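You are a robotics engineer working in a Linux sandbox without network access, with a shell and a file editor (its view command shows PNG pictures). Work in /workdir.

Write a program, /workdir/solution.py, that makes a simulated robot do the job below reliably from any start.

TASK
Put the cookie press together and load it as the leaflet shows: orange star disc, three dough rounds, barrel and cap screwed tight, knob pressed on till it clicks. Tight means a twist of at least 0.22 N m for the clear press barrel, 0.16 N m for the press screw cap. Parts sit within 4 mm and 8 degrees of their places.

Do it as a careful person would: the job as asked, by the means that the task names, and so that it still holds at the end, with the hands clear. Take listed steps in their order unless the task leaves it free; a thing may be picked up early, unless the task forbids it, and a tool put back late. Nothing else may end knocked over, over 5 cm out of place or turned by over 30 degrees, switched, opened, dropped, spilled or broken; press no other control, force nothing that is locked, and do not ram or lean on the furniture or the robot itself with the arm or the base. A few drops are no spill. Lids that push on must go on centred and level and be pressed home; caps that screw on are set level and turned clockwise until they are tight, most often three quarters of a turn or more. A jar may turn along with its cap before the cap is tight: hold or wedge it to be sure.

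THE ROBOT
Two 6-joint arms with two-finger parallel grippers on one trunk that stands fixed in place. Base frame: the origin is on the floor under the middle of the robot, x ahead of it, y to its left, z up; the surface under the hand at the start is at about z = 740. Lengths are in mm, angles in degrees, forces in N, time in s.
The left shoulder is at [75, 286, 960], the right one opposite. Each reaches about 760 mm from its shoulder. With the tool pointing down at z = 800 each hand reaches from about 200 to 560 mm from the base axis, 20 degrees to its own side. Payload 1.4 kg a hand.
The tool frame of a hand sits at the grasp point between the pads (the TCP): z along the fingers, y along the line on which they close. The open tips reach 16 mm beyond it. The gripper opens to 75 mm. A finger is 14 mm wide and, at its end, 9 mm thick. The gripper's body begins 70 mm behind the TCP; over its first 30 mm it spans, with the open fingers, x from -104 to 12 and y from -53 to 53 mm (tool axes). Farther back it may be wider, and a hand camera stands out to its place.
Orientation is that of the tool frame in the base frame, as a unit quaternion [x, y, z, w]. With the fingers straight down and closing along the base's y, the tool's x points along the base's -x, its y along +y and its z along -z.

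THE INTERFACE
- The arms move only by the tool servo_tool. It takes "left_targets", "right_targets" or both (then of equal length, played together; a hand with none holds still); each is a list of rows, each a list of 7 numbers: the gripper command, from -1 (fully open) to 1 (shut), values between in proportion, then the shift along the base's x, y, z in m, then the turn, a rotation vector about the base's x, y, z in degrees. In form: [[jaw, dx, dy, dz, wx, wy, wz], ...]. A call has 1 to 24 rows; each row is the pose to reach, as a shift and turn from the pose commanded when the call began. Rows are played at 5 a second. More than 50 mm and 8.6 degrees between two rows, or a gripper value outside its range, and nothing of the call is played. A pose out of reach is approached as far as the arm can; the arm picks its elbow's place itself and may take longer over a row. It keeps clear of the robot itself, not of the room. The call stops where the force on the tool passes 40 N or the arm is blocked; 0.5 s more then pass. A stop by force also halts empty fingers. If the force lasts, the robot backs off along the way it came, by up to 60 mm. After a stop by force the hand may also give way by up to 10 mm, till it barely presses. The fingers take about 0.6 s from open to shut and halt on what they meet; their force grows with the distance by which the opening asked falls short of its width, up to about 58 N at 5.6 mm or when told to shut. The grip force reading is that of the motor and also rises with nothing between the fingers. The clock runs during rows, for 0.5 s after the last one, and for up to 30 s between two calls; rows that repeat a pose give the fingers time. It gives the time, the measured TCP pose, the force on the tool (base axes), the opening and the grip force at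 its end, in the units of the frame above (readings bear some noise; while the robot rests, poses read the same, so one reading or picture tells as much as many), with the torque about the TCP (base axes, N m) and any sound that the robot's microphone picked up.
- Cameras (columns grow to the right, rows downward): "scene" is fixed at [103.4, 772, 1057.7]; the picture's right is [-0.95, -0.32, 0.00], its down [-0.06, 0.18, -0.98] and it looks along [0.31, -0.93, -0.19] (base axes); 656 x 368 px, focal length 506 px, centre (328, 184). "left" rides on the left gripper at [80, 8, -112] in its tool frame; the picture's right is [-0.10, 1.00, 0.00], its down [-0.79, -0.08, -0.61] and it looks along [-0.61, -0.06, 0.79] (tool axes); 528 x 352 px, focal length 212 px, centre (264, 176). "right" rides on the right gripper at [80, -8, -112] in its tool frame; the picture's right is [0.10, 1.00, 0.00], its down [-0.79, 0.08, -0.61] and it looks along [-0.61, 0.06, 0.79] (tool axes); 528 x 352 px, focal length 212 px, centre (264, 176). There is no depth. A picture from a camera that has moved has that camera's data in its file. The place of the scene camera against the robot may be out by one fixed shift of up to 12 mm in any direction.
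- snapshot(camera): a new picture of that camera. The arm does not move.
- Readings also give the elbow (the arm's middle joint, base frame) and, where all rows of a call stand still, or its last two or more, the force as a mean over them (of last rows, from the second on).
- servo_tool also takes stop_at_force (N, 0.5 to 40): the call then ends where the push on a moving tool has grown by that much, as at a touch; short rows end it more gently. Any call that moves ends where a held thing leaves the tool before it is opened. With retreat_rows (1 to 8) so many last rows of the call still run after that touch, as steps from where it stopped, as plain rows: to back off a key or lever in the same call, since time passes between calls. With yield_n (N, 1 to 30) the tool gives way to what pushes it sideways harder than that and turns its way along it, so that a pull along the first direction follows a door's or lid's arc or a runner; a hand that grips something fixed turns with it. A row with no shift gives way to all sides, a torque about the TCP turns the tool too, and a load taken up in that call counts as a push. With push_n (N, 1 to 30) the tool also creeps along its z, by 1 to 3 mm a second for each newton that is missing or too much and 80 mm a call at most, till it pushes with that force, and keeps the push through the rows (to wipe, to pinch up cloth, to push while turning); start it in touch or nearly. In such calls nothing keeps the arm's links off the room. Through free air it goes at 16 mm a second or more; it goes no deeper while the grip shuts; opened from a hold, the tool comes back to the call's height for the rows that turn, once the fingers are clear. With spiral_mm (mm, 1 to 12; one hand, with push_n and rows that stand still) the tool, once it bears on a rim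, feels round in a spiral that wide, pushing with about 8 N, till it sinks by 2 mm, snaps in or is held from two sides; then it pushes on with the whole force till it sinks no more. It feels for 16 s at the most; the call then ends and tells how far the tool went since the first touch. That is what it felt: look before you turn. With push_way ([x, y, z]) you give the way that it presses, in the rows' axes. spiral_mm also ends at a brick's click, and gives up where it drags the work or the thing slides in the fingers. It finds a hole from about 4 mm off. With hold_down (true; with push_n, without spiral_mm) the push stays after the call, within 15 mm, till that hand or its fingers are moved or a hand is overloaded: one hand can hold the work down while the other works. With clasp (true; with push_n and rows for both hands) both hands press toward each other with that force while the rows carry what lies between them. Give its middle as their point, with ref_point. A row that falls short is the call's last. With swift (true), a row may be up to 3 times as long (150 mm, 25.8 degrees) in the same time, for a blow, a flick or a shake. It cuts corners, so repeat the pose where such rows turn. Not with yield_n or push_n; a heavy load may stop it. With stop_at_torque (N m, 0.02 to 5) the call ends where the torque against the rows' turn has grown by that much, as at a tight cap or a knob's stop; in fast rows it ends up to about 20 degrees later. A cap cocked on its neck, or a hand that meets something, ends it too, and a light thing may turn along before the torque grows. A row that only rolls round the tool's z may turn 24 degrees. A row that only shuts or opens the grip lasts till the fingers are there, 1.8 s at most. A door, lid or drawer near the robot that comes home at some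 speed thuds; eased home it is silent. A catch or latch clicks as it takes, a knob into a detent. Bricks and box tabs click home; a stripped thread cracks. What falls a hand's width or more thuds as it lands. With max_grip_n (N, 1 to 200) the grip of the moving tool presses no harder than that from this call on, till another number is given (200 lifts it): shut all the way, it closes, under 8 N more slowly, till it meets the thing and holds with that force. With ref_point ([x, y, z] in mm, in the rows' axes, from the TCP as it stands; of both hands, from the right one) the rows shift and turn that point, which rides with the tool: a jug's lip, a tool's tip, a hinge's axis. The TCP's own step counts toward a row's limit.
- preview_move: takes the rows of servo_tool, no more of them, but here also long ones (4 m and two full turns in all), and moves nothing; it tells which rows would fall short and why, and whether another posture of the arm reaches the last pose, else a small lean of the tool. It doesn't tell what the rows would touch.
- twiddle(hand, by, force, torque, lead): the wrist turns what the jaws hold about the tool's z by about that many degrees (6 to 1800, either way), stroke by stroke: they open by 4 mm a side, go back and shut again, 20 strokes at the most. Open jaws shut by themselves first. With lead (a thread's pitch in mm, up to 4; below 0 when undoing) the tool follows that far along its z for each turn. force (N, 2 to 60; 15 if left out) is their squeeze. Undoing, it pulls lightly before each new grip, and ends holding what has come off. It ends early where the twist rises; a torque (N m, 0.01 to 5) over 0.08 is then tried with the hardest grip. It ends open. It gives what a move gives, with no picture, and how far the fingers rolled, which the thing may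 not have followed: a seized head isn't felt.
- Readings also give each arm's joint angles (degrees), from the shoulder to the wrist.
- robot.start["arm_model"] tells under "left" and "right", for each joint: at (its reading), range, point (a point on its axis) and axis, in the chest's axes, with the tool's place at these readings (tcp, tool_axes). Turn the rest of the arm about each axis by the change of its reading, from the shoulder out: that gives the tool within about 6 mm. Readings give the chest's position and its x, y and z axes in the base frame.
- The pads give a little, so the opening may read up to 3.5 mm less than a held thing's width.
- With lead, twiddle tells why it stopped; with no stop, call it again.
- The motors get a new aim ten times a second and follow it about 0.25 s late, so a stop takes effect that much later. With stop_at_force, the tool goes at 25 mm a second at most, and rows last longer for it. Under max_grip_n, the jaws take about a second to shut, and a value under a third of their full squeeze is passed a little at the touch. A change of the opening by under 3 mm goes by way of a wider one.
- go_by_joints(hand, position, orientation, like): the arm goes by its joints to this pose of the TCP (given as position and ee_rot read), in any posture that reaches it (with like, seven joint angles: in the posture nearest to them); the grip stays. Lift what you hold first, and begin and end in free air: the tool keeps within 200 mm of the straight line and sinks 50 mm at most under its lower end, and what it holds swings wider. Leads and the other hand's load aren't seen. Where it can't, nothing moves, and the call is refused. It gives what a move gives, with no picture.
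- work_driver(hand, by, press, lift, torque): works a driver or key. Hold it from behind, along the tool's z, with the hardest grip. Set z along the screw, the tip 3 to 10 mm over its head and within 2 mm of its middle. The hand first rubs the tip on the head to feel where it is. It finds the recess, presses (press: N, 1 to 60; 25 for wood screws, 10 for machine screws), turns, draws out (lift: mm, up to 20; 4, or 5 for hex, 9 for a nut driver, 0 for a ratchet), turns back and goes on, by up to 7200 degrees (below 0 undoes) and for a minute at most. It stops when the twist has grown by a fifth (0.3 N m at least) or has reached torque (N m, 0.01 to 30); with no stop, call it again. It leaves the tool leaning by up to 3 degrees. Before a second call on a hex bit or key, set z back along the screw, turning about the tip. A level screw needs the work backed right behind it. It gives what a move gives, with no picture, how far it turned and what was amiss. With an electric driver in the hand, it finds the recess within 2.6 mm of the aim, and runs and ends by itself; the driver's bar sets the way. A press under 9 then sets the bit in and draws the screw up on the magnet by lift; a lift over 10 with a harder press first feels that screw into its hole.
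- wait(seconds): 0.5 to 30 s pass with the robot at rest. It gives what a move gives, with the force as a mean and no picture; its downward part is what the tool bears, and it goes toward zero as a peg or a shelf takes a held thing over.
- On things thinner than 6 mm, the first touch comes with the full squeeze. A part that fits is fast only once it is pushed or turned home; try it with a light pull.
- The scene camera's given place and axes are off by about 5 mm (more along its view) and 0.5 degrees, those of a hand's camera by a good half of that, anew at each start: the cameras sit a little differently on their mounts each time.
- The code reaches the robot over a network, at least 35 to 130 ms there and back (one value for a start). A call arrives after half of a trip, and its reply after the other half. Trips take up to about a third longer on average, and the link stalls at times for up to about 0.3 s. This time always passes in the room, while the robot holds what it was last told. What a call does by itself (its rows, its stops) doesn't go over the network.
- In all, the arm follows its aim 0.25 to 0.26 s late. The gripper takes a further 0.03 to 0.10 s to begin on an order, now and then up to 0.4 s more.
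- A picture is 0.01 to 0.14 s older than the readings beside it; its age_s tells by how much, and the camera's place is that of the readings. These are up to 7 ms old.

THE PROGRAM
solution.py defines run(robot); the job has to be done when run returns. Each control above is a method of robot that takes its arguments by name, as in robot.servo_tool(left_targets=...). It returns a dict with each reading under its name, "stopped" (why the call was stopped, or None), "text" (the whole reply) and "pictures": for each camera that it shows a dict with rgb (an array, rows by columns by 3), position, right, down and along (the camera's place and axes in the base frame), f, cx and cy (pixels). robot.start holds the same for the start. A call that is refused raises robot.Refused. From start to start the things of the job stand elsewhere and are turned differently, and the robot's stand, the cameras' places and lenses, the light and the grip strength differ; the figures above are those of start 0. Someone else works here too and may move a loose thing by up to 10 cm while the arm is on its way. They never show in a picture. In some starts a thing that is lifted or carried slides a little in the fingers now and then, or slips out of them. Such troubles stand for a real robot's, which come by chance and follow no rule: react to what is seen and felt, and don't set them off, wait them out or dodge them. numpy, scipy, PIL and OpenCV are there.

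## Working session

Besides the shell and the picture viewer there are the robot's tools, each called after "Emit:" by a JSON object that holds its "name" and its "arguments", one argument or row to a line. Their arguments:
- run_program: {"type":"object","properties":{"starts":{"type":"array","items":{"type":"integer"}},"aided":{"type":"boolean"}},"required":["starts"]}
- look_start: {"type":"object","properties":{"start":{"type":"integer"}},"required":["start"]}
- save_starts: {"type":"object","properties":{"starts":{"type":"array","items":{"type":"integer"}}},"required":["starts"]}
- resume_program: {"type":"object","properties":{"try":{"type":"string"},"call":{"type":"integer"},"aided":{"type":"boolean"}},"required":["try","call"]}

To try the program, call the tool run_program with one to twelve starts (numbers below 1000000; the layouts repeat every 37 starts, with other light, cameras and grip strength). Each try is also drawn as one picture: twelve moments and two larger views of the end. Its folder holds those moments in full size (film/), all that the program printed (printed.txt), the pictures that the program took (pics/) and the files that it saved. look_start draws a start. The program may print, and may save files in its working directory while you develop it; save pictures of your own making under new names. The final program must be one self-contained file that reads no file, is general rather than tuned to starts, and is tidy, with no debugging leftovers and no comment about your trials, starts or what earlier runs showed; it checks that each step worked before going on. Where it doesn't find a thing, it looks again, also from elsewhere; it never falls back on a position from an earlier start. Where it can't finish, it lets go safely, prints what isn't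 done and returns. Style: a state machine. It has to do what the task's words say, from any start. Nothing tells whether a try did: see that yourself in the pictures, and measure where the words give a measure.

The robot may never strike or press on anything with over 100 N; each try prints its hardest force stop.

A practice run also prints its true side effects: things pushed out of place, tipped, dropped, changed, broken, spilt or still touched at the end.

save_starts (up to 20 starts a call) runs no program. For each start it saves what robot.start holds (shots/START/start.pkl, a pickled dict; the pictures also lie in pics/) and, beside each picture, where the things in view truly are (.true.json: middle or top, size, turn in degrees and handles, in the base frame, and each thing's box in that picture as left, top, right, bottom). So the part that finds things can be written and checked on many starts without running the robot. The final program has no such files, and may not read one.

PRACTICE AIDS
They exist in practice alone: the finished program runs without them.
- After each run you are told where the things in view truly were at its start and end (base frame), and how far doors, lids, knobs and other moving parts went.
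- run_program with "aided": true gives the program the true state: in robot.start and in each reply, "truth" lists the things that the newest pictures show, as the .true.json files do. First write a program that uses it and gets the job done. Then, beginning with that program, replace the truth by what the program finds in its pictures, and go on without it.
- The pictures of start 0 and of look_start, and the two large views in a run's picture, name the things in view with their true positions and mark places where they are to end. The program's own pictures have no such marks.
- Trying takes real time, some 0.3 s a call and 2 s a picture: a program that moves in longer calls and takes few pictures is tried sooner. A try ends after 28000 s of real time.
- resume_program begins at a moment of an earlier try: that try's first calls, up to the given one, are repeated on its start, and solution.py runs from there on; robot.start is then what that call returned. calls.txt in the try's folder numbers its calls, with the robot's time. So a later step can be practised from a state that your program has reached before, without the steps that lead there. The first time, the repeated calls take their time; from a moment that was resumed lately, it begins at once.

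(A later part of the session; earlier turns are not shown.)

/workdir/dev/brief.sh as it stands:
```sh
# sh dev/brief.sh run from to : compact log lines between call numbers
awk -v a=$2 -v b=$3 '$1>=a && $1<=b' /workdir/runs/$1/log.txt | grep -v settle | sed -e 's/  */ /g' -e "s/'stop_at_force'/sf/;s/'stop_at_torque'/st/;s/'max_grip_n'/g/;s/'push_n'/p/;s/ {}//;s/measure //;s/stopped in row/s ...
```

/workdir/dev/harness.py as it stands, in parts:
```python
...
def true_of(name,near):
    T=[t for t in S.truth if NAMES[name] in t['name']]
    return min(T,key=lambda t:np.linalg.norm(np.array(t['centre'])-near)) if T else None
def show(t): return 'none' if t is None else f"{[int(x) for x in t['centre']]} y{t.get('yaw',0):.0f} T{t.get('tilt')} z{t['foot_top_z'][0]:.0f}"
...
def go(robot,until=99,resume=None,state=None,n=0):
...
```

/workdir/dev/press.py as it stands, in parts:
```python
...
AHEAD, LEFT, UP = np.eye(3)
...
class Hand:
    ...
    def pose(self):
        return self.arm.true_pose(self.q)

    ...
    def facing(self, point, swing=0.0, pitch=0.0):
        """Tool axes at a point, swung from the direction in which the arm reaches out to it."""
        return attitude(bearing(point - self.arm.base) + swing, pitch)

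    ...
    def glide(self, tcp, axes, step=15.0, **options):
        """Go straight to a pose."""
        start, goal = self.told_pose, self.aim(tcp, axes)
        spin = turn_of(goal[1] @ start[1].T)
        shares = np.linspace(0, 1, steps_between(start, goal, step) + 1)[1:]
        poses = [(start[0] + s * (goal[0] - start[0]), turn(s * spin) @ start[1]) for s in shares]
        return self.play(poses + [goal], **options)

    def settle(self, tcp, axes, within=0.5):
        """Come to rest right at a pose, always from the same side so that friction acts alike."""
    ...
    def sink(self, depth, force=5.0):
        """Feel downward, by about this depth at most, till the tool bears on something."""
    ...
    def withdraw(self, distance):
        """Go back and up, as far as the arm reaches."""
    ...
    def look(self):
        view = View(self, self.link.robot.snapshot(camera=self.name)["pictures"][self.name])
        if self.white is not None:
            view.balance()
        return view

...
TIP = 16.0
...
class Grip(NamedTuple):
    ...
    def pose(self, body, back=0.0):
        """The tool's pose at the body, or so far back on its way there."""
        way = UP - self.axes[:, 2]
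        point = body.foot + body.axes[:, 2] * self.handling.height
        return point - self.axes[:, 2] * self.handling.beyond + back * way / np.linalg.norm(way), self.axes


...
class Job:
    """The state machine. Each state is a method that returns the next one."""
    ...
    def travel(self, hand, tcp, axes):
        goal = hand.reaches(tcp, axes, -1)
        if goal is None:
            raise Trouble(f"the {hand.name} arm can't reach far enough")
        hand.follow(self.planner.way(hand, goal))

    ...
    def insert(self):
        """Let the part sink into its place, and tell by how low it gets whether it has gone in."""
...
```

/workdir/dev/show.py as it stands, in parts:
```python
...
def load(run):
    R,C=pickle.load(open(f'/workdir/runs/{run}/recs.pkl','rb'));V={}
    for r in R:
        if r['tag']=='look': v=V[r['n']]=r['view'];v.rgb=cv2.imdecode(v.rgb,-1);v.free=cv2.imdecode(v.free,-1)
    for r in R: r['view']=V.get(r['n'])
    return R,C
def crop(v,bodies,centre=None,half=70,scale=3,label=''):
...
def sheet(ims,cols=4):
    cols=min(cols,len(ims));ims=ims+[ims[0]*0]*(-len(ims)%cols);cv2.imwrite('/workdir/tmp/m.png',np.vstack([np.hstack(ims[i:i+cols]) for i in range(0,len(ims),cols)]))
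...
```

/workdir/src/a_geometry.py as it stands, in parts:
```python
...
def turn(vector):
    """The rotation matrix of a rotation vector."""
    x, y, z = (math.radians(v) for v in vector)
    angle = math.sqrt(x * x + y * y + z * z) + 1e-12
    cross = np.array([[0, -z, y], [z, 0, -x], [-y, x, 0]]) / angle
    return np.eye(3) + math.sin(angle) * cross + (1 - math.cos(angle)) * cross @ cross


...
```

```bash
cd /workdir; sh dev/brief.sh 027_start2 30 96 150 | grep -v "sf: 12\|RECOVER"; cd dev; python3 - <<'E'
from show import *
R,C=load('027_start2');ims=[]
for r in R:
    if r['tag']=='look' and r['n']>60 and r['n']<112 and r['state']in('line_up','inspect','recover'):
        v=r['view'];b=r['press'][1];ims.append(crop(v,[],b.foot+UP*20,half=45,scale=2.7,label=str(r['n'])));print(r['n'],[t for t in r['truth'] if 'orange' in t['name'] or 'foot ring' in t['name']])
sheet(ims[:4],4)
E
```

```text
30 t43 PLACE_RING orange disc
33 t71 ring False q0.01 [530.7 34. 740.1] moved [0. 0. 0.] true [578, 11, 752] y-70 T0 z740 
33 t71 TRACE ring True [582.1 18.4 740. ] true [578, 11, 752] y-70 T0 z740
35 t73 ring False q0.11 [582.1 18.4 740. ] moved [0. 0. 0.] true [602, 4, 752] y-70 T0 z740 
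35 t73 TRACE ring True [610.1 13.1 740. ] true [602, 4, 752] y-70 T0 z740
37 t76 ring True q0.40 [609.3 11.1 740. ] moved [-0.3 -0. 0. ] true [602, 4, 752] y-70 T0 z740 
40 t82 . l {g: 40} tcp [605.1 11.6 761.4] yaw-13 F [-0.2 -0.3 0.8] Tz 0.02 w 57.0 
45 t89 LOAD [ 8.3 -0.2 22.1] d [-4.3 -1.1 4.8] pitch 36.4 d1.5 w 57.0 true [462, 329, 795] y-51 T1 z782
47 t93 . l {p: 5.0} foot [455.8 336.6 739.1] yaw5 F [-0.7 -1.5 0.7] Tz 0.0 w 57.0 
48 t94 . l {p: 5.0} foot [460.4 336.9 738.2] yaw5 F [-3.8 -0.6 5.8] Tz 0.05 w 57.0 
48 t94 SUNK ring to -1.8 want 0
52 t98 ring True q0.49 [459.9 337.4 740. ] moved [-1.8 0.3 0. ] true [458, 331, 752] y-51 T0 z740 
52 t98 FETCH orange disc
55 t103 orange disc True q0.51 [563.9 178.4 757.9] moved [-0.3 0.1 0. ] true [558, 171, 760] y-90 T0 z758 
58 t109 . l {g: 25} tcp [561.3 177.3 772.1] yaw1 F [-5.3 1.8 2.1] Tz -0.05 w 46.2 
61 t112 LINE_UP orange disc
63 t114 ring True q0.35 [461.5 337.8 740. ] moved [-0.7 0.5 0. ] true [458, 331, 752] y-51 T0 z740 ERR ora l out -1.6 side 0.1 z 0.6 pitch 10 T1
68 t123 INSERT orange disc
69 t124 . l {p: 5.0} foot [462.6 338.1 766.1] yaw5 F [ 0.1 1.1 -0.9] Tz 0.02 w 46.2 
70 t125 . l {p: 5.0} foot [462.7 338.1 765.3] yaw5 F [-0.1 0.1 3.9] Tz -0.02 w 46.2 
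70 t125 SUNK orange disc to 25.3 want 24
71 t126 . l foot [462.8 338.1 765.6] yaw5 F [-1.2 0.3 3.5] Tz 0.01 w 46.2 
72 t126 . l tcp [460.8 338.1 779.3] yaw6 F [-0.3 0.6 1.7] Tz -0.03 w 72.4 
73 t128 . l tcp [452.8 337.2 822.4] yaw6 F [-0.4 -0.2 0. ] Tz -0.01 w 72.4 
73 t128 INSPECT orange disc
76 t130 press True q0.43 [461.8 336.5 740. ] moved [-0.1 -0. 0. ] true [459, 331, 752] y-51 T0 z740 
76 t130 filling orange disc
76 t130 TAMP orange disc
80 t140 . l {p: 5.0} tcp [463.5 337.3 775.2] yaw5 F [0. 0. 2.3] Tz 0.04 w 4.7 
81 t141 . l {p: 5.0} tcp [463.4 337.3 774.9] yaw5 F [-1.4 -0.1 3.3] Tz 0.02 w 4.7 
82 t146 . l {p: 3} tcp [463.9 336.4 774.5] yaw5 F [-3. 0.2 5.4] Tz 0.02 w 4.7 
83 t148 TROUBLE the disc didn't lie flat
88 t153 press True q0.45 [462. 338. 740.] moved [0.1 1. 0. ] true [459, 331, 752] y-51 T0 z740 
88 t153 TAMP orange disc
92 t161 . l {p: 5.0} tcp [463.5 337.7 775. ] yaw5 F [-0.6 -0.7 2.8] Tz -0.01 w 4.2 
93 t162 . l {p: 5.0} tcp [463.5 338. 774.7] yaw5 F [-0.6 1. 4. ] Tz 0.0 w 4.1 
94 t167 . l {p: 3} tcp [464.3 335.7 774.3] yaw6 F [1.2 1.6 5. ] Tz -0.04 w 4.2 
95 t169 TROUBLE the disc didn't lie flat
63 [{'name': 'press foot ring', 'centre': [458.0, 331.0, 752.0], 'size': [58.0, 58.0, 24.0], 'yaw': -51.0, 'tilt': 0, 'foot_top_z': [740.0, 764.0]}, {'name': 'orange star disc', 'centre': [461.0, 330.0, 803.0], 'size': [48.0, 48.0, 5.0], 'yaw': -86.0, 'tilt': 1, 'foot_top_z': [800.0, 806.0]}]
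76 [{'name': 'press foot ring', 'centre': [459.0, 331.0, 752.0], 'size': [58.0, 58.0, 24.0], 'yaw': -51.0, 'tilt': 0, 'foot_top_z': [740.0, 764.0]}, {'name': 'orange star disc', 'centre': [460.0, 332.0, 754.0], 'size': [48.0, 48.0, 5.0], 'yaw': -81.0, 'tilt': 20, 'foot_top_z': [741.0, 768.0]}]
88 [{'name': 'press foot ring', 'centre': [459.0, 331.0, 752.0], 'size': [58.0, 58.0, 24.0], 'yaw': -51.0, 'tilt': 0, 'foot_top_z': [740.0, 764.0]}, {'name': 'orange star disc', 'centre': [461.0, 333.0, 754.0], 'size': [48.0, 48.0, 5.0], 'yaw': -81.0, 'tilt': 18, 'foot_top_z': [741.0, 767.0]}]
100 [{'name': 'press foot ring', 'centre': [459.0, 331.0, 752.0], 'size': [58.0, 58.0, 24.0], 'yaw': -51.0, 'tilt': 0, 'foot_top_z': [740.0, 764.0]}, {'name': 'orange star disc', 'centre': [461.0, 333.0, 754.0], 'size': [48.0, 48.0, 5.0], 'yaw': -81.0, 'tilt': 18, 'foot_top_z': [741.0, 766.0]}]
```

View /workdir/tmp/m.png

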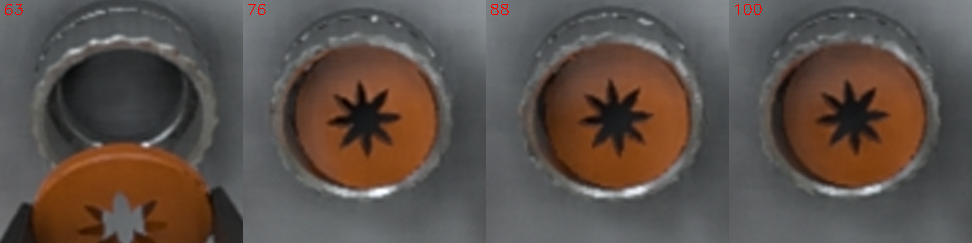

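```bash
cd /workdir; ls runs/027_start2/*.pkl | tr '\n' ' '; cat > solution.py <<'E'
import sys; sys.path.insert(0,'/workdir/dev')
from harness import *
def test(J):
    H=J.main;foot=J.press.body.foot
    def tell(tag):
        H.look();print(tag,'tip %.1f'%(H.pose[0][2]-TIP-740),show(true_of('orange disc',foot)),show(true_of('ring',foot)))
    d=turn(55*UP)[:,0];axes=H.facing(foot,-105);p=foot+14*d
    J.travel(H,p+(TIP+50)*UP,axes);H.glide(p+(TIP+28)*UP,axes,8);H.settle(p+(TIP+28)*UP,axes,1)
    for f in(5,12,20):
        H.sink(8,f);tell(f)
        if H.pose[0][2]-TIP-740<16: break
    H.withdraw(50);tell('end')
Job.test=test
def run(robot): go(robot,resume='/workdir/runs/027_start2/job_83.pkl',state='test',n=83)
E
```

```text
runs/027_start2/job_107.pkl runs/027_start2/job_119.pkl runs/027_start2/job_131.pkl runs/027_start2/job_143.pkl runs/027_start2/job_155.pkl runs/027_start2/job_167.pkl runs/027_start2/job_30.pkl runs/027_start2/job_52.pkl runs/027_start2/job_83.pkl runs/027_start2/job_95.pkl runs/027_start2/recs.pkl 
```

Emit:
{"name": "resume_program", "arguments": {
  "try": "027_start2",
  "call": 83,
  "aided": true
}}

```text
start 2: the program ran to its end; ended at 154 s after 2 calls; force stops 0; side effects: none; picture: runs/028_start2/film.png
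truly, at the start (base frame, mm): press foot ring middle [522.0, 28.0, 752.0], turned -71.0 degrees; orange star disc middle [558.0, 171.0, 760.0], turned -90.0 degrees; cocoa dough round middle [410.0, -169.0, 752.0], turned -38.0 degrees; vanilla dough round middle [499.0, -175.0, 752.0], turned -98.0 degrees; cocoa dough round middle [435.0, 88.0, 752.0], turned 126.0 degrees; press plunger middle [744.0, 221.0, 785.0], turned 84.0 degrees; clear press barrel middle [676.0, 58.0, 787.0], turned 87.0 degrees; press screw cap middle [745.0, -153.0, 748.0], turned 110.0 degrees; red press knob middle [490.0, 244.0, 754.0], turned -20.0 degrees; yellow flower disc middle [478.0, 170.0, 760.0], turned -90.0 degrees; wooden disc rest middle [558.0, 171.0, 749.0], turned -90.0 degrees; brown carton middle [488.0, 414.0, 754.0], turned -86.0 degrees; small white board middle [563.0, -86.0, 743.0], turned -90.0 degrees; blue clover disc middle [638.0, 171.0, 760.0], turned -90.0 degrees; yellow carton middle [598.0, 414.0, 754.0], turned -95.0 degrees; clear square lid middle [533.0, -372.0, 760.0], turned -90.0 degrees
truly, at the end (base frame, mm): press foot ring middle [459.0, 331.0, 752.0], turned -52.0 degrees; orange star disc middle [461.0, 332.0, 754.0], turned -81.0 degrees; cocoa dough round middle [410.0, -169.0, 752.0], turned -38.0 degrees; vanilla dough round middle [499.0, -175.0, 752.0], turned -98.0 degrees; cocoa dough round middle [435.0, 88.0, 752.0], turned 126.0 degrees; press plunger middle [744.0, 221.0, 785.0], turned 84.0 degrees; clear press barrel middle [676.0, 58.0, 787.0], turned 87.0 degrees; press screw cap middle [745.0, -153.0, 748.0], turned 110.0 degrees; red press knob middle [490.0, 244.0, 754.0], turned -20.0 degrees; brown carton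 middle [488.0, 414.0, 754.0], turned -86.0 degrees; yellow carton middle [598.0, 414.0, 754.0], turned -95.0 degrees; yellow flower disc middle [478.0, 170.0, 760.0], turned -90.0 degrees; wooden disc rest middle [558.0, 171.0, 749.0], turned -90.0 degrees; pink cookie mailer right inner wall middle [550.0, 523.0, 741.0], turned to -0.0 degrees (shut 90.0, open 0.0); pink cookie mailer right wall top middle [550.0, 554.0, 741.0], turned to -0.0 degrees (shut 90.0, open 0.0); blue clover disc middle [638.0, 171.0, 760.0], turned -90.0 degrees
truly, parts that move: pink cookie mailer right inner wall turns from 90 (shut) to 0 (open) degrees: -0 at the start, -0 to -0 on the way, -0 at the end; pink cookie mailer right front ear turns from 90 (shut) to 0 (open) degrees: -0 at the start, -0 to -0 on the way, -0 at the end; pink cookie mailer right wall top turns from 90 (shut) to 0 (open) degrees: -0 at the start, -0 to -0 on the way, -0 at the end
^^^^^^^^^^
  File "/workdir/dev/press.py", line 1242, in run
    state = state()
  File "solution.py", line 8, in test
    J.travel(H,p+(TIP+50)*UP,axes);H.glide(p+(TIP+28)*UP,axes,8);H.settle(p+(TIP+28)*UP,axes,1)
                                                                 ~~~~~~~~^^^^^^^^^^^^^^^^^^^^^^
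  File "/workdir/dev/harness.py", line 32, in <lambda>
    old=getattr(cls,name);new=lambda *a,**k:f(old,*a,**k);new.__name__=new.__qualname__=name;setattr(cls,name,new)
                                            ~^^^^^^^^^^^^
TypeError: _() takes 4 positional arguments but 5 were given
```

```bash
cd /workdir; sed -i 's/axes,1)/axes,within=1)/' solution.py; sh dev/brief.sh 027_start3 70 170 130 | grep -v "sf: 12"
```

```text
72 t139 . r {g: 200} tcp [ 610.2 -266.6 827.9] yaw4 F [0.5 0.1 0.4] Tz 0.0 w 46.8 
75 t142 LINE_UP barrel
77 t146 press True q0.43 [357.2 -34. 740. ] moved [-0.2 -0.7 0. ] true [365, -30, 752] y-159 T0 z740 ERR bar r out 1.0 side 0.6 z 
82 t155 INSERT barrel
83 t157 . r {p: 5.0} foot [357.9 -32.1 761.2] yaw42 F [1.7 1.3 1. ] Tz 0.04 w 46.8 
84 t158 . r {p: 5.0} foot [358. -32.3 756.5] yaw42 F [-0.1 0.4 4.2] Tz 0.0 w 46.8 
85 t159 . r {p: 5.0} foot [358.2 -32.4 756.4] yaw42 F [-0.2 0.2 4.5] Tz -0.03 w 46.8 
85 t159 SUNK barrel to 16.4 want 17.5
86 t160 . r foot [358.6 -32.5 756.8] yaw42 F [-0.9 -0.2 1.6] Tz -0.05 w 46.8 
87 t161 . r tcp [355. -36.5 844.5] yaw42 F [-1.2 -0.3 1. ] Tz 0.0 w 72.9 
88 t163 . r tcp [346.1 -45.5 886.3] yaw42 F [-0.4 0.9 0.2] Tz -0.05 w 72.9 
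88 t163 INSPECT barrel
91 t166 press True q0.42 [358.5 -31.8 740. ] moved [-0.2 0.1 0. ] true [367, -30, 752] y-159 T0 z740 
91 t166 RUN_DOWN barrel
94 t171 press True q0.42 [359.4 -31.1 740. ] moved [0.6 0.6 0. ] true [367, -30, 752] y-159 T0 z740 
97 t177 . r {g: 200} tcp [358.2 -32.5 843. ] yaw152 F [0.1 0.5 0.7] Tz -0.02 w 47.3 
98 t180 . r {p: 8} tcp [357.7 -31.3 841.9] yaw43 F [0.2 0.2 8.4] Tz 0.07 w 47.3 
99 t183 . r {p: 8} tcp [354.8 -22.4 841.4] yaw-67 F [ 0.7 1.2 11. ] Tz 0.06 w 47.3 
106 t196 press False q0.18 [359.4 -31.1 740. ] moved [0. 0. 0.] true [355, -19, 752] y139 T0 z740 
106 t196 TRACE press False [359.4 -31.1 740. ] true [355, -19, 752] y139 T0 z740
112 t206 TRACE press True [347.9 -22.2 740. ] true [355, -19, 752] y139 T0 z740
116 t212 press True q0.41 [347. -20.4 740. ] moved [-0.2 0.3 0. ] true [355, -19, 752] y139 T0 z740 
122 t222 . r {g: 200} tcp [346.8 -20.7 843.4] yaw154 F [-1. 1.1 0.5] Tz -0.01 w 47.1 
123 t225 . r {p: 8} tcp [345.9 -17.7 841.6] yaw45 F [-4. -3.6 7.5] Tz 0.02 w 47.2 
124 t228 . r {p: 8} tcp [343.5 -8.6 841.1] yaw-65 F [-1.8 -1.2 11.7] Tz 0.04 w 47.2 
127 t233 TIGHTEN barrel
128 t233 . r tcp [344.3 -17.5 871. ] yaw-65 F [ 0.3 -0.4 0.3] Tz -0.01 w 73.1 
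129 t238 . r tcp [320.9 -63.6 917.9] yaw76 F [ 0.9 1.8 -0.5] Tz -0.02 w 73.1 
130 t242 . r tcp [346.8 -20.3 895.2] yaw154 F [-1.5 -1.6 -1.1] Tz -0.04 w 73.1 
131 t242 press False q0.16 [347. -20.4 740. ] moved [0. 0. 0.] true [344, -6, 752] y78 T0 z740 
131 t242 TRACE press True [336.7 -7.5 740. ] true [344, -6, 752] y78 T0 z740
132 t243 . r tcp [336.6 -5.9 892.6] yaw157 F [-1. -1.2 -0.2] Tz 0.01 w 73.1 
133 t243 press True q0.47 [336.7 -7.8 740. ] moved [0.1 0. 0. ] true [344, -6, 752] y78 T0 z740 
134 t245 . r tcp [336.5 -7.8 873.2] yaw157 F [ 0.1 -0.1 1.2] Tz 0.04 w 73.1 
136 t249 . r {g: 200} tcp [337.2 -9.3 843.4] yaw156 F [0.5 0.9 1.3] Tz 0.01 w 46.8 
138 t250 . r foot [334.4 -9.9 745.4] yaw156 F [-0.4 -0.8 -2.3] Tz -0.01 w 46.8 
139 t252 . r foot [336.4 -7.6 789.6] yaw156 F [ 0.5 0.5 -1.4] Tz 0.01 w 46.8 
140 t254 . r foot [ 400.9 -120. 859.5] yaw138 F [ 2.9 2.1 -1.2] Tz 0.05 w 46.8 
141 t254 LOAD [ -0.8 0.3 103.9] d [-0.5 1.3 0.5] pitch 0.4 d0.5 w 46.8 true [408, -118, 871] y60 T0 z859
142 t261 . l tcp [345.5 -50.1 895.4] yaw-51 F [-0.4 0.2 1.9] Tz 0.0 w 72.8 
143 t262 . l tcp [342.9 -51.6 877.6] yaw-51 F [0.4 1.2 0.9] Tz 0.0 w 72.8 
144 t263 . l tcp [367.9 -80.2 876. ] yaw-51 F [-0.2 0.4 1. ] Tz -0.01 w 72.8 
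146 t267 . l tcp [ 397. -118.6 871.2] yaw-51 F [-0.4 -0.3 0.9] Tz -0.03 w 72.8 
147 t268 . l {g: 200} tcp [ 397.1 -118.4 870.1] yaw-51 F [ 0.8 -0.1 0.2] Tz 0.06 w 56.5 
148 t275 . r {st: 0.15} foot [ 400.6 -123.6 861.9] yaw73 F [-1.7 -2.2 -2.6] Tz 0.0 w 46.7 
149 t281 . r {st: 0.15} foot [ 404.8 -119.6 860.5] yaw16 F [-5. -1.4 -3.6] Tz 0.08 w 46.7 
150 t286 . r {st: 0.15} foot [ 399.2 -122.1 858.7] yaw-50 F [1.4 0.3 0.2] Tz 0.09 w 46.7 
151 t289 . r {st: 0.15} foot [ 398.7 -120.2 858.2] yaw-87 F [-3.9 -2.2 -3.3] Tz 0.08 w 46.7 
152 t290 . r foot [ 399.1 -120.7 858.2] yaw-89 F [ 0.8 -0.4 -1.7] Tz 0.06 w 46.7 
153 t291 . r foot [ 398.4 -121.2 858.4] yaw-92 F [ 1.2 0.5 -0.8] Tz 0.15 w 46.7 
154 t292 . r foot [ 397.8 -121.6 858.4] yaw-93 F [ 0.2 0.5 -1.1] Tz 0.21 w 46.7 
155 t293 . l tcp [ 397.2 -119. 871.3] yaw-51 F [ 0.6 -0.4 0.1] Tz 0.02 w 74.4 
156 t295 . l tcp [342.8 -51.2 872.5] yaw-51 F [ 1.5 -2.4 -3.2] Tz 0.05 w 74.4 
157 t300 . l tcp [258.3 388.4 985.3] yaw21 F [ 1.4 -0.7 0.3] Tz 0.01 w 74.4 
158 t301 . l tcp [ 229.1 387.6 1001.4] yaw25 F [-0.4 0.2 0.1] Tz -0.03 w 74.4 
159 t307 . r foot [336.5 -8.1 780.1] yaw46 F [ 0.7 0.3 -0.7] Tz -0.03 w 46.7 
160 t307 . r foot [333.8 -10.7 770.5] yaw47 F [ 1. 1. -0.8] Tz 0.0 w 46.7 
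162 t311 . r foot [337.6 -6.3 753.7] yaw47 F [ 1.3 0.7 -0.6] Tz 0.01 w 46.7 
163 t312 . r {p: 5.0} foot [337.1 -6.2 743.6] yaw47 F [-2.8 -3.3 -0.7] Tz 0.0 w 46.7 
164 t314 . r {p: 5.0} foot [338.3 -5.1 738.1] yaw47 F [1.9 0.7 2.3] Tz 0.0 w 46.7 
165 t315 . r {p: 5.0} foot [338.6 -5.4 737.7] yaw47 F [0.8 1.4 4.5] Tz 0.0 w 46.7 
165 t315 SUNK press to -2.3 want 0
166 t316 . r foot [338.6 -5.5 738.1] yaw47 F [1.1 1.6 1.6] Tz -0.02 w 46.7 
167 t316 . r tcp [336.6 -9. 840.2] yaw47 F [ 0.2 0.5 -0.1] Tz -0.01 w 72.6 
168 t318 . r tcp [335.3 -9.5 884.2] yaw47 F [ 0.2 -0.3 0.3] Tz -0.02 w 72.6 
169 t318 press True q0.40 [340.2 -4.6 740. ] moved [ 0. -0.7 0. ] true [349, -1, 752] y-164 T0 z740 
169 t318 TROUBLE the barrel isn't tight yet
169 t318 RECOVER barrel
```

Emit:
{"name": "resume_program", "arguments": {
  "try": "027_start2",
  "call": 83,
  "aided": true
}}

```text
start 2: the program ran to its end; ended at 161 s after 11 calls; force stops 0; side effects: none; picture: runs/029_start2/film.png
truly, at the start (base frame, mm): press foot ring middle [522.0, 28.0, 752.0], turned -71.0 degrees; orange star disc middle [558.0, 171.0, 760.0], turned -90.0 degrees; cocoa dough round middle [410.0, -169.0, 752.0], turned -38.0 degrees; vanilla dough round middle [499.0, -175.0, 752.0], turned -98.0 degrees; cocoa dough round middle [435.0, 88.0, 752.0], turned 126.0 degrees; press plunger middle [744.0, 221.0, 785.0], turned 84.0 degrees; clear press barrel middle [676.0, 58.0, 787.0], turned 87.0 degrees; press screw cap middle [745.0, -153.0, 748.0], turned 110.0 degrees; red press knob middle [490.0, 244.0, 754.0], turned -20.0 degrees; yellow flower disc middle [478.0, 170.0, 760.0], turned -90.0 degrees; wooden disc rest middle [558.0, 171.0, 749.0], turned -90.0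 degrees; brown carton middle [488.0, 414.0, 754.0], turned -86.0 degrees; small white board middle [563.0, -86.0, 743.0], turned -90.0 degrees; blue clover disc middle [638.0, 171.0, 760.0], turned -90.0 degrees; yellow carton middle [598.0, 414.0, 754.0], turned -95.0 degrees; clear square lid middle [533.0, -372.0, 760.0], turned -90.0 degrees
truly, at the end (base frame, mm): press foot ring middle [461.0, 332.0, 752.0], turned -52.0 degrees; orange star disc middle [462.0, 334.0, 754.0], turned -81.0 degrees; cocoa dough round middle [410.0, -169.0, 752.0], turned -38.0 degrees; vanilla dough round middle [499.0, -175.0, 752.0], turned -98.0 degrees; cocoa dough round middle [435.0, 88.0, 752.0], turned 126.0 degrees; press plunger middle [744.0, 221.0, 785.0], turned 84.0 degrees; clear press barrel middle [676.0, 58.0, 787.0], turned 87.0 degrees; press screw cap middle [745.0, -153.0, 748.0], turned 110.0 degrees; red press knob middle [490.0, 244.0, 754.0], turned -20.0 degrees; brown carton middle [488.0, 414.0, 754.0], turned -86.0 degrees; yellow carton middle [598.0, 414.0, 754.0], turned -95.0 degrees; yellow flower disc middle [478.0, 170.0, 760.0], turned -90.0 degrees; wooden disc rest middle [558.0, 171.0, 749.0], turned -90.0 degrees; blue clover disc middle [638.0, 171.0, 760.0], turned -90.0 degrees; green carton middle [708.0, 414.0, 754.0], turned -87.0 degrees; clear square lid middle [533.0, -372.0, 760.0], turned -90.0 degrees
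truly, parts that move: pink cookie mailer right inner wall turns from 90 (shut) to 0 (open) degrees: -0 at the start, -0 to -0 on the way, -0 at the end; pink cookie mailer right wall top turns from 90 (shut) to 0 (open) degrees: -0 at the start, -0 to -0 on the way, -0 at the end
5 tip 21.4 [461, 332, 754] y-81 T18 z742 [459, 331, 752] y-52 T0 z740
12 tip 21.5 [464, 334, 759] y-82 T7 z752 [462, 332, 757] y-51 T12 z739
20 tip 20.0 [465, 335, 760] y-82 T3 z756 [463, 333, 759] y-51 T14 z740
end tip 37.4 [462, 334, 754] y-81 T17 z742 [461, 332, 752] y-52 T0 z740
done 0 t 160.6 cpu 1
```

```bash
cd /workdir; ls; ls dev src; wc -l src/*.py; cat dev/build.sh; cat dev/stub.py
```

```text
dev
pics
runs
shots
solution.py
src
start0
tmp
dev:
__pycache__
ba0.py
bare.py
base.py
brief.sh
build.sh
cal0.py
col0.py
depth.py
fing0.py
fing1.py
fit0.py
fit1.py
fit2.py
harness.py
kin.py
kin0.py
lag.py
mont.py
press.py
prof.py
replay.py
rz.py
seq.py
show.py
stub.py
sum.sh
tdough.py
tdough2.py
tinsp.py
tload.py
tplan.py
tplan2.py
truecam.py
truths.py
tsurvey.py
xarm.py

src:
a_geometry.py
b_shapes.py
c_vision.py
d_world.py
e_hands.py
f_plan.py
g_job.py
  144 src/a_geometry.py
  150 src/b_shapes.py
  255 src/c_vision.py
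  177 src/d_world.py
  201 src/e_hands.py
  261 src/f_plan.py
  485 src/g_job.py
 1673 total
cd /workdir; cat src/[a-z]_*.py > dev/press.py
import sys; sys.path.insert(0,'/workdir/dev')
from harness import go
def run(robot): go(robot)
```

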